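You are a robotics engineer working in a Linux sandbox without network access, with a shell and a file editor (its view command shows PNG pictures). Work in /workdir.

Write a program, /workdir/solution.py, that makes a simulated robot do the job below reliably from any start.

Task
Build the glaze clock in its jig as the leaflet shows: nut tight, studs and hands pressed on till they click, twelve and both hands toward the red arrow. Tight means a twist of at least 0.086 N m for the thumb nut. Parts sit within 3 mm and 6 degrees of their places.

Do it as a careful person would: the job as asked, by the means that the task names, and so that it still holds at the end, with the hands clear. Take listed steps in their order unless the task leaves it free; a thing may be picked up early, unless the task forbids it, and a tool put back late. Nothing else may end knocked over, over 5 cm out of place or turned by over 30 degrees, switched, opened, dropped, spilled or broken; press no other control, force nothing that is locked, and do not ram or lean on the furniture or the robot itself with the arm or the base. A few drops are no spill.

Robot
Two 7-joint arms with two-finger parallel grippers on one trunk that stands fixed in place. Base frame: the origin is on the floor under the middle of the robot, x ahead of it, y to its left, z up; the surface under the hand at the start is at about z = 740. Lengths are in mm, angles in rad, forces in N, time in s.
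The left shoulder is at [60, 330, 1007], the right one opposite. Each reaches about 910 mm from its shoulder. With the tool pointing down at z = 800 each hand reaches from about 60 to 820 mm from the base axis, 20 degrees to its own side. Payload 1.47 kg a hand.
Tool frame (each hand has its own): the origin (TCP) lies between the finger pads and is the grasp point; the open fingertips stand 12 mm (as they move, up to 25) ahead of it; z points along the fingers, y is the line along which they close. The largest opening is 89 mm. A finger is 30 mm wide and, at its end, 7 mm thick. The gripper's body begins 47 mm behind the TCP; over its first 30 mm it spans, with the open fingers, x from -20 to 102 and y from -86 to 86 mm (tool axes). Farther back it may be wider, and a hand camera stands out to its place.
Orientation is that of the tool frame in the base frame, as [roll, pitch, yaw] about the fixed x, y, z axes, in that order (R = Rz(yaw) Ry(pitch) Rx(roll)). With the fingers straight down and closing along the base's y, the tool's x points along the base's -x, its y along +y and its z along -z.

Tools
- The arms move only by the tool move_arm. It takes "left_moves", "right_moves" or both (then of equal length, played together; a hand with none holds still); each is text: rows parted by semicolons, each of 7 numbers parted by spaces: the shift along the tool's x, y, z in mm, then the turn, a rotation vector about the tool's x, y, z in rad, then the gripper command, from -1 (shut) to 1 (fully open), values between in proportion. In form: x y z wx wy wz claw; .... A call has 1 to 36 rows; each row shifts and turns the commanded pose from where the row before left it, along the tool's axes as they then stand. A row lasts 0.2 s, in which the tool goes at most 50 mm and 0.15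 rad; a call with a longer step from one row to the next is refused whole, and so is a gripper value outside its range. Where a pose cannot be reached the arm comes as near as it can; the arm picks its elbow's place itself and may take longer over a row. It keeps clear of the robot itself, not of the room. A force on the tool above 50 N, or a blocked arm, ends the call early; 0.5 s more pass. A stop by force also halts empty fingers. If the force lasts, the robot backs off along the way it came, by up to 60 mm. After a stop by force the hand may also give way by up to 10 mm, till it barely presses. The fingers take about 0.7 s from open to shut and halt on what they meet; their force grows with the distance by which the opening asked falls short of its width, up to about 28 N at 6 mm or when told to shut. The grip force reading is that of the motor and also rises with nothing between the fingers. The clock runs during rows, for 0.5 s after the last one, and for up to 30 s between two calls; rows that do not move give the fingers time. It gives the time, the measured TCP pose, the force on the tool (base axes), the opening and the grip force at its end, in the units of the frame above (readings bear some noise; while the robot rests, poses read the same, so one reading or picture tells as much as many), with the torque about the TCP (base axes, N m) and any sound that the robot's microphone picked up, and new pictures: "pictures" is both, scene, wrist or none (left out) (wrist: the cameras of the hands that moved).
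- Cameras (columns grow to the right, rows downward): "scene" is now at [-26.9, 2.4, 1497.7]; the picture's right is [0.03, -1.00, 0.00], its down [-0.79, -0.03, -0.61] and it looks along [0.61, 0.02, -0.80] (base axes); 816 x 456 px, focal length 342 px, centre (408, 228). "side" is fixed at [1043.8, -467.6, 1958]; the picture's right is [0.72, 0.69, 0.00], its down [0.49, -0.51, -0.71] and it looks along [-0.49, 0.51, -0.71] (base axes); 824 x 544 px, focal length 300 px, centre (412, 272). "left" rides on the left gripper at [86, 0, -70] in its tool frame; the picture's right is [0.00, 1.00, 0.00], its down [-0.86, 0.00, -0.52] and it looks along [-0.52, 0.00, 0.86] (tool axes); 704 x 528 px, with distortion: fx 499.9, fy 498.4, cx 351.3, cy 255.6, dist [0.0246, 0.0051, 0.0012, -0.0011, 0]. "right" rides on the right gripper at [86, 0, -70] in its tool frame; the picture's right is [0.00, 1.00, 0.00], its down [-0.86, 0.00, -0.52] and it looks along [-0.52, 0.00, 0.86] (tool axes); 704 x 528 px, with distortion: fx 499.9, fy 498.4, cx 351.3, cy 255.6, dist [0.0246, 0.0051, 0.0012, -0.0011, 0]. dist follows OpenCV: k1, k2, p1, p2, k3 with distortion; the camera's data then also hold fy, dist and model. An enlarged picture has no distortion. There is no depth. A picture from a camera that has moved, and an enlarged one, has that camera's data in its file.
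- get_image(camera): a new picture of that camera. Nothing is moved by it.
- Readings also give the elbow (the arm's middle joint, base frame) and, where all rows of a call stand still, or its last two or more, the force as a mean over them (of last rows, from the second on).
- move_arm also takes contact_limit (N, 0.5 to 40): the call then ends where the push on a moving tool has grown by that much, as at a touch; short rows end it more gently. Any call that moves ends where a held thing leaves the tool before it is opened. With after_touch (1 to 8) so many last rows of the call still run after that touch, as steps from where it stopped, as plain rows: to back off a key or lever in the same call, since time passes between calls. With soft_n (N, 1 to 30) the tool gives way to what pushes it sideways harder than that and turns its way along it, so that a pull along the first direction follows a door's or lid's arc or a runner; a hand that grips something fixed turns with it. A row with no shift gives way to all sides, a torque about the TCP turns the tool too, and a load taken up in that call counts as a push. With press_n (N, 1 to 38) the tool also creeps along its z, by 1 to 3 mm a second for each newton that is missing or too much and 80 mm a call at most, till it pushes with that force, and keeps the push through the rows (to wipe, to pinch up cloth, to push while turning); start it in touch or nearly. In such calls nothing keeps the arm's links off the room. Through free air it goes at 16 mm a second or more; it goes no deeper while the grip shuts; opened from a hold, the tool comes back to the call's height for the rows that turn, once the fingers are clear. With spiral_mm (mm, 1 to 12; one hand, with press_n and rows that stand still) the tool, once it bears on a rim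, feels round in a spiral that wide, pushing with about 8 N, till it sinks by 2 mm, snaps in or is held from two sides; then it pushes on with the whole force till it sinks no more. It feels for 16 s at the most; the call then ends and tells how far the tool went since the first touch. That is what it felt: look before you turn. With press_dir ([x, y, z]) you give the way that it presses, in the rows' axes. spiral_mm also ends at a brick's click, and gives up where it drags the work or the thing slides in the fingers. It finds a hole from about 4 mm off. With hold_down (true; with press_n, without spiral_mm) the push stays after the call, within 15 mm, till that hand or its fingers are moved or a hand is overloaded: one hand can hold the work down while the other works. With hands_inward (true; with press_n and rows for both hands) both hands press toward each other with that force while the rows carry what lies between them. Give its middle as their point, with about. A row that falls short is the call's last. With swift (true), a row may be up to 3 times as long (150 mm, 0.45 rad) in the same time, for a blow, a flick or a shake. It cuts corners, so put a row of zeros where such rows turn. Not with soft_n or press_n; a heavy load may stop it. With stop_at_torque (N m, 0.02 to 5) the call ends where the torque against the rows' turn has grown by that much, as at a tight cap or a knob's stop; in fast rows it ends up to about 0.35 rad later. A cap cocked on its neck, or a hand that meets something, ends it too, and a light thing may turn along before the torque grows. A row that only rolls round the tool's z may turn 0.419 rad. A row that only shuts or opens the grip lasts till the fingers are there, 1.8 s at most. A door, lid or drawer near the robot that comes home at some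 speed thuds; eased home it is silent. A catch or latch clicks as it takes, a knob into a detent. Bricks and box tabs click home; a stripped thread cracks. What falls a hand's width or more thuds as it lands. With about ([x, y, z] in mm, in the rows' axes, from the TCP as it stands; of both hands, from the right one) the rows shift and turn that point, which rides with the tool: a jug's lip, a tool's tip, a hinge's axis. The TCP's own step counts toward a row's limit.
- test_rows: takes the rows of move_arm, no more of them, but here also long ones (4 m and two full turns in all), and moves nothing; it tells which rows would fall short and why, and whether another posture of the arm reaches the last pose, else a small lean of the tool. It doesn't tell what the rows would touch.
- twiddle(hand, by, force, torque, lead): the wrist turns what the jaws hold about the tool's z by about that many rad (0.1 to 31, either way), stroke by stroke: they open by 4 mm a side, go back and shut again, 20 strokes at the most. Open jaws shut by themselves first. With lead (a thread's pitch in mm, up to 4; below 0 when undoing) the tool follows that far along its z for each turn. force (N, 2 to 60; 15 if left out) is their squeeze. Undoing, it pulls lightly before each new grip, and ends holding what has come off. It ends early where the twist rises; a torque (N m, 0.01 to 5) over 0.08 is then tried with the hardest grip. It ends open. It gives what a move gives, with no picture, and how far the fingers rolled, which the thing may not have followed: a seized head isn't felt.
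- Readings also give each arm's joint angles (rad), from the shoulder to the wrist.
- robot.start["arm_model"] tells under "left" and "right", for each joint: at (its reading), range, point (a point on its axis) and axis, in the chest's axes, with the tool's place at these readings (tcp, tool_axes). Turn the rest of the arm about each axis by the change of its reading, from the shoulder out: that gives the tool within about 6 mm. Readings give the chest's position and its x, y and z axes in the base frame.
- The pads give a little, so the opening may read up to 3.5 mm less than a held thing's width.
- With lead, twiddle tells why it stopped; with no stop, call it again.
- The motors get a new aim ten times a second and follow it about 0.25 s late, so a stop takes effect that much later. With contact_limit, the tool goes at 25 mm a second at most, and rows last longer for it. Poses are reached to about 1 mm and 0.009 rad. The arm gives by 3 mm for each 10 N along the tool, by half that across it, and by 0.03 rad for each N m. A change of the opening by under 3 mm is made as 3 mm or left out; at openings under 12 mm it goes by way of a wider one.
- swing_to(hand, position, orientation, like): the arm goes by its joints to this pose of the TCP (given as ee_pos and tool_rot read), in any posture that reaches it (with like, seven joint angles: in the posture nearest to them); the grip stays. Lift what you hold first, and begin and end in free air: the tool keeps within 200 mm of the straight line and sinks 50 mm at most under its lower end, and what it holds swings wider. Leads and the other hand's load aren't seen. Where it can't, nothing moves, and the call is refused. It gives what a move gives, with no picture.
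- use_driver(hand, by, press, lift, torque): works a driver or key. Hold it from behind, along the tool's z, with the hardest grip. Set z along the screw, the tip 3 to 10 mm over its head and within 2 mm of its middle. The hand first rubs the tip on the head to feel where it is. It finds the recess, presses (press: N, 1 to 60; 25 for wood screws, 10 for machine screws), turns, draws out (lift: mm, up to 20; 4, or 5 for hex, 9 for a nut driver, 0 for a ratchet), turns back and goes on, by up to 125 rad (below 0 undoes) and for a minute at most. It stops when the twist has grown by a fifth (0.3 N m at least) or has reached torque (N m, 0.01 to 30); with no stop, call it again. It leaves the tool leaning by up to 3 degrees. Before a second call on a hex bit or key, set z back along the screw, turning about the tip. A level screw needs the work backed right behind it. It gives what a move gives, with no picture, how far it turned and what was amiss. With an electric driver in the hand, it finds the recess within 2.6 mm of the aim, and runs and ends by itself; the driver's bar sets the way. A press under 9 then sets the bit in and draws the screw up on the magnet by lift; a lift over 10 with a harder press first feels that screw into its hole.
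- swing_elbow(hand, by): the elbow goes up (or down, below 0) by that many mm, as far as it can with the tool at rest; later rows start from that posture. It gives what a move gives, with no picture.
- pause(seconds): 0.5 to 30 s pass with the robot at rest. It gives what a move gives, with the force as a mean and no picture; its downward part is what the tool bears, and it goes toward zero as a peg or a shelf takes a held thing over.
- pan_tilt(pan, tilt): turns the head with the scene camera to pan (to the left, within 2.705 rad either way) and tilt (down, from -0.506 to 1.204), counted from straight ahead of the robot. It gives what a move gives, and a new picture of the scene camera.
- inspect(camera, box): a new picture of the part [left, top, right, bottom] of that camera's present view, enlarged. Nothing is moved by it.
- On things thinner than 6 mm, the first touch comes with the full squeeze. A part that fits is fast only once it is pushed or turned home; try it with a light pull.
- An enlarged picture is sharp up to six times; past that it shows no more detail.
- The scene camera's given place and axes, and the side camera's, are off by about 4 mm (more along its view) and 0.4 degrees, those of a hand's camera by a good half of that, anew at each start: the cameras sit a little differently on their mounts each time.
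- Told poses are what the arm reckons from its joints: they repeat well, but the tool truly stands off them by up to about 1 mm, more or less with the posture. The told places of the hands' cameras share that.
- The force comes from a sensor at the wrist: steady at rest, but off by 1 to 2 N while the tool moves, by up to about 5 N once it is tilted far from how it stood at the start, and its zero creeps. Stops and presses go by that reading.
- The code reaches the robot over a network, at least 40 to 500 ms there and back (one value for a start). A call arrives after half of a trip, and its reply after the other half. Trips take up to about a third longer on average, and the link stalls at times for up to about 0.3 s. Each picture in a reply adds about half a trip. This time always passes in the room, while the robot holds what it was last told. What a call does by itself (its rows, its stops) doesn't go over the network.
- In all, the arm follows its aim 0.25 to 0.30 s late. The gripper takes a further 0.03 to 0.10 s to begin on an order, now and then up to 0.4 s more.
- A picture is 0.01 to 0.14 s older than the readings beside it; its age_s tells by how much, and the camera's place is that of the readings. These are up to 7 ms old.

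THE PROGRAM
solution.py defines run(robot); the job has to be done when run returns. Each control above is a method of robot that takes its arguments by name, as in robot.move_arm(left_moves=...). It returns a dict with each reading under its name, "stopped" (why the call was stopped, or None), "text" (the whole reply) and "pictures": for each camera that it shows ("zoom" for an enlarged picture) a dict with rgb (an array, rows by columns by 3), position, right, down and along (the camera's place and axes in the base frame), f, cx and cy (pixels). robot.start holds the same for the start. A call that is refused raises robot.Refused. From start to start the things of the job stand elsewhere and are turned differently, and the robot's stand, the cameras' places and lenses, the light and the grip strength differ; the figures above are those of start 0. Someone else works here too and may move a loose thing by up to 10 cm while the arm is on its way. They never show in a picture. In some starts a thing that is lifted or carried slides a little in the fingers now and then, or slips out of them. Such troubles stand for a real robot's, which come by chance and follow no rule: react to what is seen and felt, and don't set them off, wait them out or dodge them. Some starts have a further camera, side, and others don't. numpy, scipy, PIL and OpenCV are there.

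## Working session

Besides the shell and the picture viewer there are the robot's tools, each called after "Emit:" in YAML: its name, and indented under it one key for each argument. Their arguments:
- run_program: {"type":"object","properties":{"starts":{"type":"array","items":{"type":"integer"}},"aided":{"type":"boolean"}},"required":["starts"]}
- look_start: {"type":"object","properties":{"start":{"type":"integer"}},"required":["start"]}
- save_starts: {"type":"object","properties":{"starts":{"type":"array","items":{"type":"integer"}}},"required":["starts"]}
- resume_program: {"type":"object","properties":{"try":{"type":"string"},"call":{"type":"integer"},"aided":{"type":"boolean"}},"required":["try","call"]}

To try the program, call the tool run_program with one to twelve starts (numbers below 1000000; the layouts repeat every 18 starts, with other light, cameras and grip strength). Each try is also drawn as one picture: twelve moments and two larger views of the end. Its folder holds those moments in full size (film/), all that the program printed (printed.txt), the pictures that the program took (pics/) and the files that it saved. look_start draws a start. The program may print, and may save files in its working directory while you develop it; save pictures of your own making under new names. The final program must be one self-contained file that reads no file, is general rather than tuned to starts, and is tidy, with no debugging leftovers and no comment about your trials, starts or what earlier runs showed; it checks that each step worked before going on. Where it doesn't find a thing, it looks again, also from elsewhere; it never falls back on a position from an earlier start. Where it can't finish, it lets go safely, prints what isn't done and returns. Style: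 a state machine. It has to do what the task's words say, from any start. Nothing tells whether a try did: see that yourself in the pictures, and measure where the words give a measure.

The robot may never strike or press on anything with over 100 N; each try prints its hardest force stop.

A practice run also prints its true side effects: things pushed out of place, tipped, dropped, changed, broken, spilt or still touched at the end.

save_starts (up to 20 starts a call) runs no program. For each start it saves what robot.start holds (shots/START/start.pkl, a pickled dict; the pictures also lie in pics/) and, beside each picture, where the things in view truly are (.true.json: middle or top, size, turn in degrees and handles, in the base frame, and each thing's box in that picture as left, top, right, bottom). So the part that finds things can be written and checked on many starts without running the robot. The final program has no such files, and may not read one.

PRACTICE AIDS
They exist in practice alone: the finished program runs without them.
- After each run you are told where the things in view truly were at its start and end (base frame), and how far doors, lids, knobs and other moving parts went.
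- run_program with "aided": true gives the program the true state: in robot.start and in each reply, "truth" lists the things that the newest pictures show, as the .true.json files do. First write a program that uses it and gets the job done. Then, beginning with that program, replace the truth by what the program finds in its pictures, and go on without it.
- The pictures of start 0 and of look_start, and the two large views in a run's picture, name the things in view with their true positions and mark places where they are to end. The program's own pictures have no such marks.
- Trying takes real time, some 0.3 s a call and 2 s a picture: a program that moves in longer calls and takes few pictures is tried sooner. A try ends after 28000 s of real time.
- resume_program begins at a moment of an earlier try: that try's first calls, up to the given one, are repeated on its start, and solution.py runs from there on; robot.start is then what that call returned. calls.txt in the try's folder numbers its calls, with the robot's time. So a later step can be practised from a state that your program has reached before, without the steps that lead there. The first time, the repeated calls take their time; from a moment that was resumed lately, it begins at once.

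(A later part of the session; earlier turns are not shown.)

Emit:
run_program:
  starts: [64,70,78,79,71,80,81,82,83,84,85,86]

```text
start 64: the program ran to its end; ended at 1452 s after 794 calls; force stops 0; side effects: none; picture: runs/022_start64/film.png
truly, at the start (base frame, mm): clock movement middle [397.0, 52.0, 765.0], turned 63.0 degrees; clock face middle [538.0, 371.0, 750.0], turned 33.0 degrees; brass washer middle [420.0, -118.0, 759.0], turned -87.0 degrees; thumb nut middle [422.0, -164.0, 762.0], turned -87.0 degrees; hour stud middle [651.0, 137.0, 750.0], turned -119.0 degrees; hour stud middle [687.0, 35.0, 748.0], turned -20.0 degrees; hour stud middle [718.0, -153.0, 748.0], turned 86.0 degrees; hour stud middle [696.0, -28.0, 748.0], turned -36.0 degrees; hour stud middle [430.0, 165.0, 748.0], turned 147.0 degrees; hour stud middle [700.0, 22.0, 748.0], turned 153.0 degrees; hour stud middle [705.0, -119.0, 748.0], turned 16.0 degrees; hour stud middle [533.0, -76.0, 748.0], turned -4.0 degrees; hour stud middle [512.0, 152.0, 748.0], turned -31.0 degrees; hour stud middle [507.0, -346.0, 748.0], turned -61.0 degrees; hour stud middle [570.0, -341.0, 748.0], turned -155.0 degrees; hour stud middle [476.0, -315.0, 748.0], turned -95.0 degrees
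truly, at the end (base frame, mm): clock movement middle [574.0, 50.0, 777.0], turned -89.0 degrees; clock face middle [566.0, 50.0, 778.0], turned -91.0 degrees; brass washer middle [566.0, 50.0, 775.0], turned -81.0 degrees; thumb nut middle [565.0, 50.0, 780.0], turned -89.0 degrees; hour stud middle [627.0, 49.0, 779.0], turned 111.0 degrees; hour stud middle [618.0, 18.0, 779.0], turned -162.0 degrees; hour stud middle [595.0, -4.0, 779.0], turned 12.0 degrees; hour stud middle [565.0, -11.0, 779.0], turned 8.0 degrees; hour stud middle [534.0, -3.0, 779.0], turned -19.0 degrees; hour stud middle [512.0, 20.0, 779.0], turned 95.0 degrees; hour stud middle [505.0, 50.0, 779.0], turned 81.0 degrees; hour stud middle [513.0, 81.0, 779.0], turned 72.0 degrees; hour stud middle [536.0, 103.0, 779.0], turned 18.0 degrees; hour stud middle [566.0, 111.0, 779.0], turned 6.0 degrees; hour stud middle [597.0, 102.0, 779.0], turned 142.0 degrees; hour stud middle [619.0, 79.0, 779.0], turned 163.0 degrees
The clock is built.

start 70: the program ran to its end; ended at 1718 s after 780 calls; force stops 0; side effects: none; picture: runs/022_start70/film.png
truly, at the start (base frame, mm): clock movement middle [407.0, 18.0, 765.0], turned -102.0 degrees; clock face middle [469.0, 234.0, 750.0], turned 14.0 degrees; brass washer middle [472.0, -178.0, 759.0], turned -92.0 degrees; thumb nut middle [471.0, -224.0, 762.0], turned -92.0 degrees; hour stud middle [674.0, -382.0, 748.0], turned -43.0 degrees; hour stud middle [420.0, -74.0, 748.0], turned 8.0 degrees; hour stud middle [418.0, -97.0, 748.0], turned 142.0 degrees; hour stud middle [579.0, -413.0, 748.0], turned -118.0 degrees; hour stud middle [421.0, -365.0, 748.0], turned 8.0 degrees; hour stud middle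 [591.0, -84.0, 750.0], turned -96.0 degrees; hour stud middle [615.0, -85.0, 748.0], turned 101.0 degrees; hour stud middle [370.0, -61.0, 748.0], turned 147.0 degrees; hour stud middle [525.0, -138.0, 748.0], turned -111.0 degrees; hour stud middle [549.0, -104.0, 748.0], turned -142.0 degrees; hour stud middle [361.0, -251.0, 748.0], turned -69.0 degrees; hour stud middle [662.0, -130.0, 750.0], turned -167.0 degrees
truly, at the end (base frame, mm): clock movement middle [574.0, 0.0, 777.0], turned -90.0 degrees; clock face middle [564.0, 1.0, 778.0], turned -91.0 degrees; brass washer middle [565.0, 0.0, 775.0], turned -82.0 degrees; thumb nut middle [565.0, 0.0, 780.0], turned -84.0 degrees; hour stud middle [625.0, -1.0, 779.0], turned 96.0 degrees; hour stud middle [617.0, -31.0, 779.0], turned 54.0 degrees; hour stud middle [594.0, -53.0, 779.0], turned 16.0 degrees; hour stud middle [563.0, -60.0, 779.0], turned 9.0 degrees; hour stud middle [533.0, -52.0, 779.0], turned -37.0 degrees; hour stud middle [511.0, -29.0, 779.0], turned 111.0 degrees; hour stud middle [503.0, 2.0, 779.0], turned 99.0 degrees; hour stud middle [512.0, 32.0, 779.0], turned 12.0 degrees; hour stud middle [535.0, 54.0, 779.0], turned 41.0 degrees; hour stud middle [566.0, 62.0, 779.0], turned -5.0 degrees; hour stud middle [596.0, 53.0, 779.0], turned 143.0 degrees; hour stud middle [618.0, 30.0, 779.0], turned 171.0 degrees
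The clock is built.

start 78: the program ran to its end; ended at 1210 s after 671 calls; force stops 0; side effects: none; picture: runs/022_start78/film.png
truly, at the start (base frame, mm): clock movement middle [301.0, 191.0, 765.0], turned 142.0 degrees; clock face middle [453.0, 262.0, 750.0], turned -178.0 degrees; brass washer middle [389.0, -135.0, 759.0], turned -88.0 degrees; thumb nut middle [390.0, -181.0, 762.0], turned -88.0 degrees; hour stud middle [282.0, 53.0, 748.0], turned 162.0 degrees; hour stud middle [246.0, -99.0, 748.0], turned 82.0 degrees; hour stud middle [344.0, -199.0, 748.0], turned -45.0 degrees; hour stud middle [624.0, 43.0, 748.0], turned -53.0 degrees; hour stud middle [358.0, -125.0, 748.0], turned 46.0 degrees; hour stud middle [305.0, -25.0, 748.0], turned 41.0 degrees; hour stud middle [560.0, -396.0, 748.0], turned 14.0 degrees; hour stud middle [533.0, -333.0, 748.0], turned -90.0 degrees; hour stud middle [328.0, 67.0, 749.0], turned 163.0 degrees; hour stud middle [441.0, -371.0, 748.0], turned -167.0 degrees; hour stud middle [572.0, -43.0, 748.0], turned -67.0 degrees; hour stud middle [403.0, -82.0, 748.0], turned -31.0 degrees
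truly, at the end (base frame, mm): clock movement middle [474.0, 50.0, 777.0], turned -89.0 degrees; clock face middle [465.0, 50.0, 778.0], turned -90.0 degrees; brass washer middle [465.0, 50.0, 775.0], turned -56.0 degrees; thumb nut middle [465.0, 50.0, 780.0], turned -86.0 degrees; hour stud middle [526.0, 50.0, 779.0], turned 169.0 degrees; hour stud middle [518.0, 19.0, 779.0], turned 63.0 degrees; hour stud middle [496.0, -3.0, 779.0], turned 37.0 degrees; hour stud middle [466.0, -11.0, 779.0], turned 5.0 degrees; hour stud middle [435.0, -4.0, 779.0], turned -37.0 degrees; hour stud middle [413.0, 19.0, 779.0], turned 126.0 degrees; hour stud middle [404.0, 49.0, 779.0], turned 78.0 degrees; hour stud middle [412.0, 80.0, 779.0], turned 52.0 degrees; hour stud middle [434.0, 102.0, 779.0], turned 89.0 degrees; hour stud middle [465.0, 111.0, 779.0], turned 21.0 degrees; hour stud middle [495.0, 103.0, 779.0], turned -180.0 degrees; hour stud middle [518.0, 80.0, 779.0], turned 93.0 degrees
The clock is built.

start 79: the program ran to its end; ended at 1452 s after 709 calls; force stops 0; side effects: none; picture: runs/022_start79/film.png
truly, at the start (base frame, mm): clock movement middle [419.0, 205.0, 765.0], turned -30.0 degrees; clock face middle [569.0, 314.0, 750.0], turned -2.0 degrees; brass washer middle [398.0, -156.0, 759.0], turned -90.0 degrees; thumb nut middle [398.0, -202.0, 762.0], turned -90.0 degrees; hour stud middle [366.0, 9.0, 748.0], turned 10.0 degrees; hour stud middle [592.0, -35.0, 750.0], turned 97.0 degrees; hour stud middle [353.0, -320.0, 748.0], turned 20.0 degrees; hour stud middle [462.0, -55.0, 748.0], turned -137.0 degrees; hour stud middle [383.0, 119.0, 748.0], turned 171.0 degrees; hour stud middle [348.0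, -93.0, 748.0], turned -71.0 degrees; hour stud middle [646.0, -364.0, 748.0], turned -36.0 degrees; hour stud middle [649.0, -59.0, 748.0], turned -6.0 degrees; hour stud middle [311.0, 143.0, 748.0], turned 97.0 degrees; hour stud middle [349.0, -216.0, 748.0], turned 41.0 degrees; hour stud middle [421.0, -35.0, 749.0], turned -115.0 degrees; hour stud middle [410.0, -120.0, 748.0], turned 140.0 degrees
truly, at the end (base frame, mm): clock movement middle [524.0, 50.0, 777.0], turned -89.0 degrees; clock face middle [516.0, 49.0, 778.0], turned -92.0 degrees; brass washer middle [515.0, 50.0, 775.0], turned -75.0 degrees; thumb nut middle [515.0, 50.0, 780.0], turned -86.0 degrees; hour stud middle [577.0, 47.0, 779.0], turned 79.0 degrees; hour stud middle [568.0, 17.0, 779.0], turned 63.0 degrees; hour stud middle [544.0, -4.0, 779.0], turned 19.0 degrees; hour stud middle [514.0, -12.0, 779.0], turned -23.0 degrees; hour stud middle [483.0, -2.0, 779.0], turned -46.0 degrees; hour stud middle [462.0, 21.0, 779.0], turned 107.0 degrees; hour stud middle [455.0, 51.0, 779.0], turned 91.0 degrees; hour stud middle [464.0, 82.0, 779.0], turned 64.0 degrees; hour stud middle [487.0, 103.0, 779.0], turned 33.0 degrees; hour stud middle [518.0, 110.0, 779.0], turned -14.0 degrees; hour stud middle [548.0, 101.0, 779.0], turned -9.0 degrees; hour stud middle [570.0, 78.0, 779.0], turned 160.0 degrees
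The clock is built.

start 71: the program ran to its end; ended at 1468 s after 717 calls; force stops 0; side effects: none; picture: runs/022_start71/film.png
truly, at the start (base frame, mm): clock movement middle [357.0, 70.0, 765.0], turned -70.0 degrees; clock face middle [437.0, 328.0, 750.0], turned -141.0 degrees; brass washer middle [425.0, -76.0, 759.0], turned -90.0 degrees; thumb nut middle [425.0, -122.0, 762.0], turned -90.0 degrees; hour stud middle [446.0, -295.0, 750.0], turned -4.0 degrees; hour stud middle [523.0, 10.0, 748.0], turned 105.0 degrees; hour stud middle [635.0, -1.0, 748.0], turned 31.0 degrees; hour stud middle [423.0, -6.0, 748.0], turned -72.0 degrees; hour stud middle [305.0, -167.0, 748.0], turned -118.0 degrees; hour stud middle [475.0, -295.0, 748.0], turned -121.0 degrees; hour stud middle [642.0, -274.0, 748.0], turned 140.0 degrees; hour stud middle [464.0, -15.0, 748.0], turned 48.0 degrees; hour stud middle [628.0, -188.0, 748.0], turned 163.0 degrees; hour stud middle [394.0, 113.0, 748.0], turned -19.0 degrees; hour stud middle [325.0, -115.0, 748.0], turned -148.0 degrees; hour stud middle [291.0, -26.0, 748.0], turned -39.0 degrees
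truly, at the end (base frame, mm): clock movement middle [524.0, 100.0, 777.0], turned -89.0 degrees; clock face middle [516.0, 99.0, 778.0], turned -90.0 degrees; brass washer middle [515.0, 100.0, 775.0], turned -62.0 degrees; thumb nut middle [515.0, 100.0, 780.0], turned -91.0 degrees; hour stud middle [577.0, 100.0, 779.0], turned 47.0 degrees; hour stud middle [569.0, 69.0, 779.0], turned 110.0 degrees; hour stud middle [546.0, 47.0, 779.0], turned 41.0 degrees; hour stud middle [516.0, 38.0, 779.0], turned 14.0 degrees; hour stud middle [485.0, 46.0, 779.0], turned -37.0 degrees; hour stud middle [463.0, 69.0, 779.0], turned 78.0 degrees; hour stud middle [455.0, 99.0, 779.0], turned 79.0 degrees; hour stud middle [463.0, 130.0, 779.0], turned 36.0 degrees; hour stud middle [485.0, 152.0, 779.0], turned 20.0 degrees; hour stud middle [515.0, 160.0, 779.0], turned -40.0 degrees; hour stud middle [546.0, 152.0, 779.0], turned -179.0 degrees; hour stud middle [568.0, 130.0, 779.0], turned 76.0 degrees
The clock is built.

start 80: the program ran to its end; ended at 1375 s after 731 calls; force stops 0; side effects: none; picture: runs/022_start80/film.png
truly, at the start (base frame, mm): clock movement middle [498.0, 242.0, 765.0], turned -23.0 degrees; clock face middle [668.0, 399.0, 750.0], turned -155.0 degrees; brass washer middle [541.0, -61.0, 759.0], turned -88.0 degrees; thumb nut middle [543.0, -107.0, 762.0], turned -88.0 degrees; hour stud middle [585.0, -21.0, 748.0], turned 146.0 degrees; hour stud middle [496.0, -46.0, 748.0], turned -2.0 degrees; hour stud middle [447.0, -122.0, 748.0], turned 89.0 degrees; hour stud middle [521.0, -352.0, 748.0], turned 133.0 degrees; hour stud middle [508.0, 38.0, 748.0], turned 8.0 degrees; hour stud middle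 [796.0, 107.0, 748.0], turned 146.0 degrees; hour stud middle [783.0, -127.0, 748.0], turned -107.0 degrees; hour stud middle [717.0, -327.0, 748.0], turned -35.0 degrees; hour stud middle [624.0, -140.0, 750.0], turned 157.0 degrees; hour stud middle [811.0, -276.0, 748.0], turned 143.0 degrees; hour stud middle [777.0, -250.0, 748.0], turned -45.0 degrees; hour stud middle [617.0, -62.0, 748.0], turned 111.0 degrees
truly, at the end (base frame, mm): clock movement middle [674.0, 100.0, 777.0], turned -89.0 degrees; clock face middle [664.0, 99.0, 778.0], turned -92.0 degrees; brass washer middle [665.0, 100.0, 775.0], turned -69.0 degrees; thumb nut middle [665.0, 100.0, 780.0], turned -78.0 degrees; hour stud middle [725.0, 98.0, 779.0], turned 101.0 degrees; hour stud middle [716.0, 67.0, 779.0], turned 65.0 degrees; hour stud middle [693.0, 46.0, 779.0], turned 36.0 degrees; hour stud middle [663.0, 38.0, 779.0], turned 7.0 degrees; hour stud middle [632.0, 47.0, 779.0], turned 159.0 degrees; hour stud middle [611.0, 70.0, 779.0], turned 94.0 degrees; hour stud middle [603.0, 101.0, 779.0], turned -151.0 degrees; hour stud middle [612.0, 131.0, 779.0], turned 50.0 degrees; hour stud middle [635.0, 153.0, 779.0], turned 52.0 degrees; hour stud middle [666.0, 160.0, 779.0], turned -31.0 degrees; hour stud middle [696.0, 151.0, 779.0], turned 141.0 degrees; hour stud middle [718.0, 128.0, 779.0], turned 178.0 degrees
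The clock is built.

start 81: the program ran to its end; ended at 1329 s after 719 calls; force stops 0; side effects: none; picture: runs/022_start81/film.png
truly, at the start (base frame, mm): clock movement middle [410.0, 145.0, 765.0], turned 11.0 degrees; clock face middle [512.0, 356.0, 750.0], turned 131.0 degrees; brass washer middle [469.0, -135.0, 759.0], turned -93.0 degrees; thumb nut middle [467.0, -181.0, 762.0], turned -93.0 degrees; hour stud middle [394.0, -3.0, 748.0], turned 177.0 degrees; hour stud middle [696.0, 155.0, 748.0], turned 110.0 degrees; hour stud middle [384.0, -232.0, 748.0], turned 78.0 degrees; hour stud middle [375.0, -134.0, 748.0], turned -49.0 degrees; hour stud middle [591.0, -45.0, 748.0], turned 168.0 degrees; hour stud middle [484.0, -328.0, 748.0], turned -16.0 degrees; hour stud middle [393.0, -54.0, 748.0], turned -60.0 degrees; hour stud middle [397.0, -359.0, 748.0], turned -101.0 degrees; hour stud middle [597.0, -383.0, 748.0], turned 26.0 degrees; hour stud middle [713.0, -197.0, 748.0], turned -56.0 degrees; hour stud middle [665.0, -48.0, 748.0], turned -123.0 degrees; hour stud middle [466.0, -39.0, 748.0], turned 15.0 degrees
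truly, at the end (base frame, mm): clock movement middle [574.0, 50.0, 777.0], turned -89.0 degrees; clock face middle [566.0, 50.0, 778.0], turned -89.0 degrees; brass washer middle [566.0, 50.0, 775.0], turned -62.0 degrees; thumb nut middle [565.0, 50.0, 780.0], turned -94.0 degrees; hour stud middle [627.0, 51.0, 779.0], turned 80.0 degrees; hour stud middle [619.0, 20.0, 779.0], turned 51.0 degrees; hour stud middle [597.0, -3.0, 779.0], turned 41.0 degrees; hour stud middle [567.0, -11.0, 779.0], turned -7.0 degrees; hour stud middle [536.0, -4.0, 779.0], turned 105.0 degrees; hour stud middle [514.0, 18.0, 779.0], turned 127.0 degrees; hour stud middle [505.0, 49.0, 779.0], turned 100.0 degrees; hour stud middle [513.0, 79.0, 779.0], turned 64.0 degrees; hour stud middle [535.0, 102.0, 779.0], turned 25.0 degrees; hour stud middle [565.0, 111.0, 779.0], turned 41.0 degrees; hour stud middle [596.0, 103.0, 779.0], turned 138.0 degrees; hour stud middle [618.0, 81.0, 779.0], turned -161.0 degrees
The clock is built.

start 82: the program ran to its end; ended at 1361 s after 735 calls; force stops 0; side effects: none; picture: runs/022_start82/film.png
truly, at the start (base frame, mm): clock movement middle [397.0, 52.0, 765.0], turned 63.0 degrees; clock face middle [538.0, 371.0, 750.0], turned 33.0 degrees; brass washer middle [420.0, -118.0, 759.0], turned -87.0 degrees; thumb nut middle [422.0, -164.0, 762.0], turned -87.0 degrees; hour stud middle [651.0, 137.0, 750.0], turned -119.0 degrees; hour stud middle [687.0, 35.0, 748.0], turned -20.0 degrees; hour stud middle [718.0, -153.0, 748.0], turned 86.0 degrees; hour stud middle [696.0, -28.0, 748.0], turned -36.0 degrees; hour stud middle [430.0, 165.0, 748.0], turned 147.0 degrees; hour stud middle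 [700.0, 22.0, 748.0], turned 153.0 degrees; hour stud middle [705.0, -119.0, 748.0], turned 16.0 degrees; hour stud middle [533.0, -76.0, 748.0], turned -4.0 degrees; hour stud middle [512.0, 152.0, 748.0], turned -31.0 degrees; hour stud middle [507.0, -346.0, 748.0], turned -61.0 degrees; hour stud middle [570.0, -341.0, 748.0], turned -155.0 degrees; hour stud middle [476.0, -315.0, 748.0], turned -95.0 degrees
truly, at the end (base frame, mm): clock movement middle [574.0, 50.0, 777.0], turned -90.0 degrees; clock face middle [565.0, 50.0, 778.0], turned -89.0 degrees; brass washer middle [565.0, 51.0, 775.0], turned -77.0 degrees; thumb nut middle [565.0, 50.0, 780.0], turned -90.0 degrees; hour stud middle [626.0, 51.0, 779.0], turned -118.0 degrees; hour stud middle [619.0, 20.0, 779.0], turned -163.0 degrees; hour stud middle [596.0, -3.0, 779.0], turned 24.0 degrees; hour stud middle [566.0, -11.0, 779.0], turned 5.0 degrees; hour stud middle [535.0, -3.0, 779.0], turned -22.0 degrees; hour stud middle [513.0, 19.0, 779.0], turned 112.0 degrees; hour stud middle [504.0, 49.0, 779.0], turned 84.0 degrees; hour stud middle [512.0, 80.0, 779.0], turned 81.0 degrees; hour stud middle [534.0, 103.0, 779.0], turned 19.0 degrees; hour stud middle [565.0, 111.0, 779.0], turned 11.0 degrees; hour stud middle [595.0, 103.0, 779.0], turned 147.0 degrees; hour stud middle [618.0, 81.0, 779.0], turned 160.0 degrees
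The clock is built.

start 83: the program ran to its end; ended at 1433 s after 674 calls; force stops 0; side effects: none; picture: runs/022_start83/film.png
truly, at the start (base frame, mm): clock movement middle [339.0, 83.0, 765.0], turned 180.0 degrees; clock face middle [467.0, 293.0, 750.0], turned 97.0 degrees; brass washer middle [425.0, -126.0, 759.0], turned -90.0 degrees; thumb nut middle [425.0, -172.0, 762.0], turned -90.0 degrees; hour stud middle [493.0, -34.0, 750.0], turned -116.0 degrees; hour stud middle [532.0, -396.0, 748.0], turned -94.0 degrees; hour stud middle [373.0, -72.0, 748.0], turned 19.0 degrees; hour stud middle [323.0, -175.0, 748.0], turned -64.0 degrees; hour stud middle [384.0, -31.0, 748.0], turned -26.0 degrees; hour stud middle [563.0, -71.0, 748.0], turned -31.0 degrees; hour stud middle [634.0, -363.0, 748.0], turned -28.0 degrees; hour stud middle [435.0, -36.0, 750.0], turned 68.0 degrees; hour stud middle [480.0, -376.0, 748.0], turned 166.0 degrees; hour stud middle [393.0, 89.0, 748.0], turned 171.0 degrees; hour stud middle [497.0, -332.0, 748.0], turned 150.0 degrees; hour stud middle [399.0, -310.0, 748.0], turned -167.0 degrees
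truly, at the end (base frame, mm): clock movement middle [524.0, 50.0, 777.0], turned -89.0 degrees; clock face middle [515.0, 49.0, 778.0], turned -91.0 degrees; brass washer middle [515.0, 50.0, 775.0], turned -79.0 degrees; thumb nut middle [515.0, 50.0, 780.0], turned -89.0 degrees; hour stud middle [575.0, 48.0, 779.0], turned -85.0 degrees; hour stud middle [567.0, 18.0, 779.0], turned 47.0 degrees; hour stud middle [544.0, -4.0, 779.0], turned 34.0 degrees; hour stud middle [513.0, -12.0, 779.0], turned -16.0 degrees; hour stud middle [483.0, -3.0, 779.0], turned -42.0 degrees; hour stud middle [461.0, 20.0, 779.0], turned 109.0 degrees; hour stud middle [454.0, 51.0, 779.0], turned 75.0 degrees; hour stud middle [462.0, 81.0, 779.0], turned 84.0 degrees; hour stud middle [485.0, 103.0, 779.0], turned 37.0 degrees; hour stud middle [516.0, 110.0, 779.0], turned 48.0 degrees; hour stud middle [546.0, 101.0, 779.0], turned 175.0 degrees; hour stud middle [568.0, 79.0, 779.0], turned -68.0 degrees
The clock is built.

start 84: the program ran to its end; ended at 1482 s after 828 calls; force stops 0; side effects: none; picture: runs/022_start84/film.png
truly, at the start (base frame, mm): clock movement middle [508.0, 25.0, 765.0], turned -153.0 degrees; clock face middle [629.0, 391.0, 750.0], turned 20.0 degrees; brass washer middle [526.0, -156.0, 759.0], turned -84.0 degrees; thumb nut middle [531.0, -202.0, 762.0], turned -84.0 degrees; hour stud middle [684.0, -67.0, 748.0], turned -10.0 degrees; hour stud middle [447.0, -207.0, 748.0], turned -62.0 degrees; hour stud middle [562.0, -53.0, 748.0], turned 13.0 degrees; hour stud middle [594.0, -98.0, 748.0], turned -19.0 degrees; hour stud middle [695.0, 148.0, 748.0], turned -19.0 degrees; hour stud middle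 [689.0, -381.0, 748.0], turned -17.0 degrees; hour stud middle [560.0, -109.0, 750.0], turned -76.0 degrees; hour stud middle [806.0, -213.0, 748.0], turned 35.0 degrees; hour stud middle [578.0, 226.0, 748.0], turned 5.0 degrees; hour stud middle [651.0, -71.0, 748.0], turned 4.0 degrees; hour stud middle [783.0, 58.0, 748.0], turned 13.0 degrees; hour stud middle [794.0, -35.0, 748.0], turned -98.0 degrees
truly, at the end (base frame, mm): clock movement middle [674.0, 50.0, 777.0], turned -88.0 degrees; clock face middle [665.0, 50.0, 778.0], turned -90.0 degrees; brass washer middle [665.0, 50.0, 775.0], turned -64.0 degrees; thumb nut middle [665.0, 50.0, 780.0], turned -73.0 degrees; hour stud middle [726.0, 50.0, 779.0], turned 94.0 degrees; hour stud middle [718.0, 20.0, 779.0], turned 59.0 degrees; hour stud middle [695.0, -3.0, 779.0], turned -127.0 degrees; hour stud middle [665.0, -11.0, 779.0], turned -12.0 degrees; hour stud middle [634.0, -3.0, 779.0], turned -34.0 degrees; hour stud middle [612.0, 19.0, 779.0], turned 111.0 degrees; hour stud middle [604.0, 50.0, 779.0], turned -173.0 degrees; hour stud middle [612.0, 80.0, 779.0], turned 38.0 degrees; hour stud middle [634.0, 103.0, 779.0], turned 42.0 degrees; hour stud middle [665.0, 111.0, 779.0], turned -6.0 degrees; hour stud middle [695.0, 103.0, 779.0], turned 124.0 degrees; hour stud middle [717.0, 81.0, 779.0], turned -179.0 degrees
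The clock is built.

start 85: the program ran to its end; ended at 1611 s after 934 calls; force stops 0; side effects: none; picture: runs/022_start85/film.png
truly, at the start (base frame, mm): clock movement middle [416.0, 33.0, 765.0], turned -95.0 degrees; clock face middle [509.0, 330.0, 750.0], turned -6.0 degrees; brass washer middle [475.0, -76.0, 759.0], turned -90.0 degrees; thumb nut middle [475.0, -122.0, 762.0], turned -90.0 degrees; hour stud middle [685.0, -134.0, 748.0], turned 156.0 degrees; hour stud middle [415.0, -58.0, 748.0], turned -157.0 degrees; hour stud middle [496.0, -305.0, 748.0], turned 55.0 degrees; hour stud middle [407.0, 85.0, 748.0], turned 121.0 degrees; hour stud middle [529.0, -351.0, 748.0], turned -167.0 degrees; hour stud middle [617.0, -321.0, 748.0], turned -23.0 degrees; hour stud middle [476.0, 3.0, 748.0], turned -116.0 degrees; hour stud middle [578.0, -356.0, 748.0], turned 95.0 degrees; hour stud middle [684.0, 104.0, 750.0], turned 125.0 degrees; hour stud middle [402.0, -69.0, 748.0], turned -164.0 degrees; hour stud middle [387.0, -41.0, 750.0], turned -9.0 degrees; hour stud middle [686.0, 2.0, 748.0], turned 79.0 degrees
truly, at the end (base frame, mm): clock movement middle [575.0, 100.0, 777.0], turned -90.0 degrees; clock face middle [566.0, 100.0, 778.0], turned -92.0 degrees; hour stud middle [627.0, 98.0, 779.0], turned 83.0 degrees; hour stud middle [533.0, 49.0, 779.0], turned 155.0 degrees; hour stud middle [512.0, 72.0, 779.0], turned 105.0 degrees; hour stud middle [505.0, 103.0, 779.0], turned 149.0 degrees; hour stud middle [514.0, 133.0, 779.0], turned 69.0 degrees; hour stud middle [538.0, 154.0, 779.0], turned 92.0 degrees; minute hand middle [448.0, -264.0, 744.0], turned -29.0 degrees
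Not fitted: minute hand; the minute hand does not show from near.

start 86: the program ran to its end; ended at 1255 s after 725 calls; force stops 0; side effects: none; picture: runs/022_start86/film.png
truly, at the start (base frame, mm): clock movement middle [452.0, 277.0, 765.0], turned 172.0 degrees; clock face middle [664.0, 502.0, 750.0], turned -179.0 degrees; brass washer middle [525.0, 24.0, 759.0], turned -90.0 degrees; thumb nut middle [525.0, -22.0, 762.0], turned -90.0 degrees; hour stud middle [752.0, 230.0, 748.0], turned 136.0 degrees; hour stud middle [502.0, 281.0, 748.0], turned -90.0 degrees; hour stud middle [460.0, -158.0, 748.0], turned 42.0 degrees; hour stud middle [537.0, 61.0, 748.0], turned -34.0 degrees; hour stud middle [638.0, -222.0, 751.0], turned 87.0 degrees; hour stud middle [761.0, -78.0, 748.0], turned 66.0 degrees; hour stud middle [644.0, -191.0, 748.0], turned -84.0 degrees; hour stud middle [773.0, -121.0, 749.0], turned -36.0 degrees; hour stud middle [455.0, 167.0, 748.0], turned 81.0 degrees; hour stud middle [404.0, 18.0, 748.0], turned 7.0 degrees; hour stud middle [773.0, 45.0, 748.0], turned 75.0 degrees; hour stud middle [704.0, -167.0, 748.0], turned 118.0 degrees
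truly, at the end (base frame, mm): clock movement middle [624.0, 200.0, 777.0], turned -89.0 degrees; clock face middle [616.0, 200.0, 778.0], turned -89.0 degrees; brass washer middle [615.0, 200.0, 775.0], turned -91.0 degrees; thumb nut middle [615.0, 200.0, 780.0], turned -80.0 degrees; hour stud middle [677.0, 201.0, 779.0], turned 87.0 degrees; hour stud middle [669.0, 170.0, 779.0], turned 53.0 degrees; hour stud middle [647.0, 148.0, 779.0], turned 35.0 degrees; hour stud middle [616.0, 139.0, 779.0], turned -8.0 degrees; hour stud middle [586.0, 147.0, 779.0], turned 86.0 degrees; hour stud middle [563.0, 169.0, 779.0], turned 106.0 degrees; hour stud middle [555.0, 199.0, 779.0], turned 151.0 degrees; hour stud middle [562.0, 230.0, 779.0], turned 67.0 degrees; hour stud middle [584.0, 253.0, 779.0], turned 37.0 degrees; hour stud middle [615.0, 261.0, 779.0], turned 25.0 degrees; hour stud middle [645.0, 253.0, 779.0], turned 127.0 degrees; hour stud middle [668.0, 231.0, 779.0], turned 133.0 degrees
The clock is built.
```

```bash
cd /workdir && cp solution.py dev/solution_022.py; python dev/sum.py 022 12
```

```text
022_start64 t=1452.1 shifts=11 rubs=9 faceyaw=[0.001]..[-0.014] hands=['[-0.014, -0.002, -0.005]']
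022_start70 t=1717.7 shifts=11 rubs=17 faceyaw=[-0.001]..[-0.023] hands=['[-0.023, 0.005, 0.002]']
  L63 t36.8 TAKE_LARGE_PART movement: the movement is no longer where it was
  L125 t123.3 TAKE_STUD blue stud: the fingers met something beside the blue stud
  L177 t206.4 TAKE_STUD blue stud: the fingers met something beside the blue stud
  L189 t210.0 SEARCH blue stud
  L207 t219.9 LOCATE blue stud: the blue stud does not show from near
  L856 t1177.9 SET_ON purple stud: the purple stud does not show as it was taken
022_start71 t=1468.1 shifts=8 rubs=9 faceyaw=[-0.001]..[0.006] hands=['[0.006, -0.001, -0.01]']
  L134 t117.4 SEARCH white stud
022_start78 t=1209.8 shifts=7 rubs=9 faceyaw=[-0.007]..[0.009] hands=['[0.009, 0.005, -0.006]']
  L209 t320.9 TAKE_STUD red stud: the red stud is no longer where it was
  L219 t323.2 SEARCH red stud
022_start79 t=1452.1 shifts=8 rubs=7 faceyaw=[-0.01]..[-0.032] hands=['[-0.032, -0.01, -0.006]']
  L742 t981.3 TAKE_STUD pink stud: the fingers met something beside the pink stud
022_start80 t=1374.8 shifts=8 rubs=1 faceyaw=[-0.001]..[-0.026] hands=['[-0.026, -0.013, -0.013]']
  L606 t785.2 TAKE_STUD purple stud: the purple stud is no longer where it was
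022_start81 t=1329.3 shifts=8 rubs=9 faceyaw=[0.004]..[0.017] hands=['[0.017, 0.005, -0.002]']
022_start82 t=1361.4 shifts=10 rubs=9 faceyaw=[0.005]..[0.011] hands=['[0.011, -0.003, -0.011]']
  L967 t1174.7 TAKE_STUD brown stud: the brown stud is no longer where it was
022_start83 t=1432.5 shifts=6 rubs=1 faceyaw=[-0.004]..[-0.02] hands=['[-0.02, -0.011, -0.008]']
  L160 t158.0 TAKE_STUD pink stud: the right arm fell short of its goal
022_start84 t=1482.1 shifts=15 rubs=0 faceyaw=[0.005]..[0.002] hands=['[0.002, -0.008, -0.008]']
022_start85 t=1610.8 shifts=7 rubs=2 faceyaw=[-0.001]..[-0.033] hands=[]
  L66 t40.2 SET_ON movement: ow 5 (left hand): the held thing left the tool; the commanded pose is now the measured one
  L67 t40.2 SET_ON movement: the left arm was stopped in row 5 (left hand): the held thing left the tool; the commanded pose is now the 
  L1073 t1229.9 SET_ON minute hand: the minute hand does not show as it was taken
  L1080 t1233.3 SET_ON minute hand: the minute hand does not show as it was taken
  L1093 t1248.4 SEARCH minute hand
  L1124 t1286.3 LOCATE minute hand: the minute hand does not show from near
  L1131 t1288.9 SEARCH minute hand
  L1169 t1345.7 LOCATE minute hand: the minute hand does not show from near
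  L1176 t1348.0 SEARCH minute hand
  L1205 t1392.2 LOCATE minute hand: the minute hand does not show from near
  L1212 t1394.6 SEARCH minute hand
  L1242 t1434.2 LOCATE minute hand: the minute hand does not show from near
022_start86 t=1254.4 shifts=8 rubs=3 faceyaw=[0.006]..[0.011] hands=['[0.011, -0.0, -0.003]']
```

```bash
cd /workdir && sed -n 1052,1130p runs/022_start85/log.txt | cut -c1-210; ls runs/022_start85 | tail -80 | grep jpg | tr '\n' ' '
```

```text
   1215.4 r move1  p[567.0, 101.0, 860.0] w50.5 F[-0.1, -0.5, -0.2] q[0.1, -0.1, 1.1] e14 
      face shift [1.04 0.66 0.02] share 0.88/163 yaw -0.033
n099_check_hour_hand share 0.94/67 at [567.2 100.8 788.2]
      sits [ 0.23 -0.2   2.97] 0.004
== NEXT_PART hour hand
== LOCATE minute hand
   1218.2 r move8  p[438.7, -222.7, 838.5] w88.8 F[0.2, -0.4, -0.8] q[-0.0, -0.0, 0.2] e1 
n100_located_minute_hand at [ 475.3 -213.6  758. ]
== TAKE_FITTING minute hand
      grip for minute hand cost 0.2 -> 0.3 room 4.4 right slide 0.0 width 13.0 gap 10.0 lean 0.00 roll -0.28
   1220.2 r move6  p[475.3, -213.7, 814.8] w50.8 F[-0.3, -0.4, -0.7] q[-0.0, -0.0, 0.6] e0 
n101_take_minute_hand share 0.98/86 at [ 475.3 -213.7  758. ]
      moved by [-0.01 -0.1   0.  ]
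   1221.5 r move1  p[475.4, -213.9, 815.0] w22.8 F[-0.1, -0.3, -0.6] q[-0.0, -0.0, 0.6] e0 
   1222.3 r move1  p[476.3, -213.6, 805.0] w22.8 F[-0.2, -0.3, -0.5] q[-0.0, 0.0, 0.6] e0 
   1224.4 r move7 {'contact_limit': 5.0} p[474.7, -213.3, 784.4] w22.8 F[-0.3, -0.4, -0.4] q[-0.0, 0.0, 0.6] e0 
   1225.5 r move1  p[474.7, -213.2, 784.4] w13.5 F[-0.2, -0.3, -0.1] q[-0.0, 0.0, 0.6] e0 
== SET_ON minute hand
   1229.9 r move19  p[567.0, 100.3, 841.4] w13.5 F[0.2, -0.2, -0.2] q[0.1, -0.1, 1.1] e12 
n102_held_minute_hand share 0.37/75 at [567.4 100.7 814.8]
      held change [ 0.31 -0.27  0.18] [ 0.    -0.002 -0.008]
!! the minute hand does not show as it was taken
== RECOVER minute hand
   1231.8 r move2  p[566.2, 101.0, 881.4] w13.5 F[-0.1, -0.9, -0.8] q[0.1, -0.1, 1.2] e11 
== SET_ON minute hand
   1233.3 r move3  p[566.5, 102.1, 840.8] w13.5 F[0.1, -0.4, -0.4] q[0.1, -0.1, 1.1] e11 
n103_held_minute_hand share 0.39/76 at [567.4 101.9 814.1]
      held change [0.99 0.24 0.22] [0.    0.001 0.01 ]
!! the minute hand does not show as it was taken
== RECOVER minute hand
   1235.3 r move2  p[566.8, 101.5, 880.9] w13.5 F[0.0, -0.6, -0.5] q[0.1, -0.1, 1.2] e10 
   1239.4 r move17  p[476.7, -214.1, 830.7] w13.5 F[-0.1, -0.6, -0.7] q[-0.0, 0.0, 0.7] e1 
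   1240.3 r move1  p[476.7, -214.1, 830.7] w13.5 F[0.0, -0.7, -0.8] q[-0.0, 0.0, 0.7] e1 
   1241.2 r move1  p[475.6, -214.1, 829.8] w13.5 F[0.1, -0.3, -0.6] q[-0.0, 0.0, 0.7] e1 
   1244.8 r move16 {'contact_limit': 3} p[475.6, -214.5, 793.6] w13.5 F[-0.4, -0.9, -0.2] q[-0.0, -0.0, 0.6] e0 stopped in row 15 (right hand): the force on the tool changed by as much as was asked; the command
   1245.8 r move1  p[475.6, -214.4, 793.6] w24.4 F[-0.3, -0.6, -0.3] q[-0.0, -0.0, 0.6] e0 
   1246.7 r move1  p[474.4, -214.7, 838.8] w24.4 F[0.0, -0.7, -0.6] q[0.0, -0.0, 0.7] e0 
== NEXT_PART minute hand
== LOCATE minute hand
   1248.4 r move5  p[439.7, -223.9, 847.5] w88.8 F[0.0, -0.5, -0.6] q[-0.0, -0.0, 0.2] e1 
n104_not_seen_minute_hand
== SEARCH minute hand
   1250.0 r move3  p[454.1, -220.3, 963.7] w88.8 F[-0.4, -0.3, -0.7] q[-0.0, -0.0, 0.7] e1 
n105_search_minute_hand at [ 429.8 -254.7  740. ]
   1251.5 r move2  p[417.4, -144.4, 953.2] w88.8 F[-0.1, -0.5, -0.6] q[0.1, 0.0, 0.6] e9 
n106_search_minute_hand at [ 430.1 -254.   740. ]
   1253.4 r move5  p[415.5, -334.5, 953.2] w88.8 F[-0.2, -0.7, 0.1] q[-0.1, -0.1, 0.7] e16 
n107_search_minute_hand
   1256.6 r move6  p[596.0, -141.6, 965.9] w88.8 F[-0.4, -0.2, -0.6] q[0.1, -0.0, 0.7] e2 
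n108_search_minute_hand at [ 429.3 -253.8  740. ]
   1259.7 r move5  p[594.6, -333.1, 953.3] w88.8 F[-0.5, -0.1, -0.5] q[-0.1, 0.0, 0.6] e0 
n109_search_minute_hand
   1262.4 r move8  p[299.8, -529.1, 959.6] w88.8 F[-0.9, -0.5, -0.4] q[-0.3, -0.2, 1.1] e63 
   1266.3 l move12  p[419.7, 79.8, 954.4] w88.8 F[0.2, 0.6, -0.1] q[-0.1, -0.0, 0.6] e6 
n110_search_minute_hand at [508.7  32.6 752. ]
   1269.2 l move4  p[596.0, 75.6, 987.8] w88.8 F[0.2, 0.3, -0.5] q[-0.1, 0.0, 0.8] e6 
n111_search_minute_hand at [486.6  33.1 752. ]
   1271.7 l move6  p[413.1, 269.1, 953.2] w88.8 F[-0.2, 0.5, -0.5] q[-0.2, -0.2, 0.7] e44 
   1273.4 l move1  p[415.0, 269.9, 954.2] w88.8 F[0.0, 0.4, -0.1] q[-0.2, -0.2, 0.7] e43 
   1274.3 l move1  p[415.3, 269.9, 953.1] w88.8 F[0.1, 0.5, -0.3] q[-0.2, -0.2, 0.7] e43 
n112_search_minute_hand at [509.8 172.4 752. ]
   1276.2 l move4  p[595.3, 269.1, 953.6] w88.8 F[0.2, 0.6, -0.3] q[-0.4, 0.0, 0.6] e4 
n113_search_minute_hand at [506.2 171.1 752. ]
   1279.2 l move6  p[416.3, 457.6, 953.4] w88.8 F[0.2, 0.3, 0.0] q[-0.5, -0.4, 0.7] e76 
n114_search_minute_hand
   1281.8 l move4  p[594.7, 460.4, 953.8] w88.8 F[0.2, 0.2, -0.2] q[-0.6, 0.1, 0.6] e13 
n115_search_minute_hand at [739.6 297.  740. ]
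== LOCATE minute hand
   1284.6 l move9  p[453.3, 190.2, 820.5] w88.8 F[0.3, 0.4, -0.3] q[-0.4, -0.0, -0.3] e1 
   1285.5 l move1  p[453.6, 190.0, 821.0] w88.8 F[0.2, 0.6, -0.1] q[-0.4, -0.0, -0.3] e1 
   1286.3 l move1  p[454.3, 189.8, 820.8] w88.8 F[0.3, 0.6, -0.2] q[-0.4, -0.0, -0.3] e1 
n116_not_seen_minute_hand
!! the minute hand does not show from near
== RECOVER minute hand
   1287.6 l move1  p[454.8, 189.3, 861.3] w88.8 F[0.4, 0.2, -0.7] q[0.1, 0.4, -0.1] e7 
== NEXT_PART minute hand
== LOCATE minute hand
   1288.9 l move2  p[455.0, 189.5, 821.4] w88.8 F[0.3, 0.5, -0.2] q[-0.2, -0.0, -0.3] e0 
n117_not_seen_minute_hand
n170_search_minute_hand.jpg n171_search_minute_hand.jpg n172_search_minute_hand.jpg n173_search_minute_hand.jpg n174_search_minute_hand.jpg n175_search_minute_hand.jpg n176_search_minute_hand.jpg n177_search_minute_hand.jpg n178_search_minute_hand.jpg n179_search_minute_hand.jpg n180_search_minute_hand.jpg n181_not_seen_minute_hand.jpg n182_not_seen_minute_hand.jpg n183_search_minute_hand.jpg n184_search_minute_hand.jpg n185_search_minute_hand.jpg n186_search_minute_hand.jpg n187_search_minute_hand.jpg n188_search_minute_hand.jpg n189_search_minute_hand.jpg n190_search_minute_hand.jpg n191_search_minute_hand.jpg n192_search_minute_hand.jpg n193_search_minute_hand.jpg n194_not_seen_minute_hand.jpg n195_not_seen_minute_hand.jpg n196_search_minute_hand.jpg n197_search_minute_hand.jpg n198_search_minute_hand.jpg n199_search_minute_hand.jpg n200_search_minute_hand.jpg n201_search_minute_hand.jpg n202_search_minute_hand.jpg n203_search_minute_hand.jpg n204_search_minute_hand.jpg n205_search_minute_hand.jpg n206_search_minute_hand.jpg n207_not_seen_minute_hand.jpg 
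```

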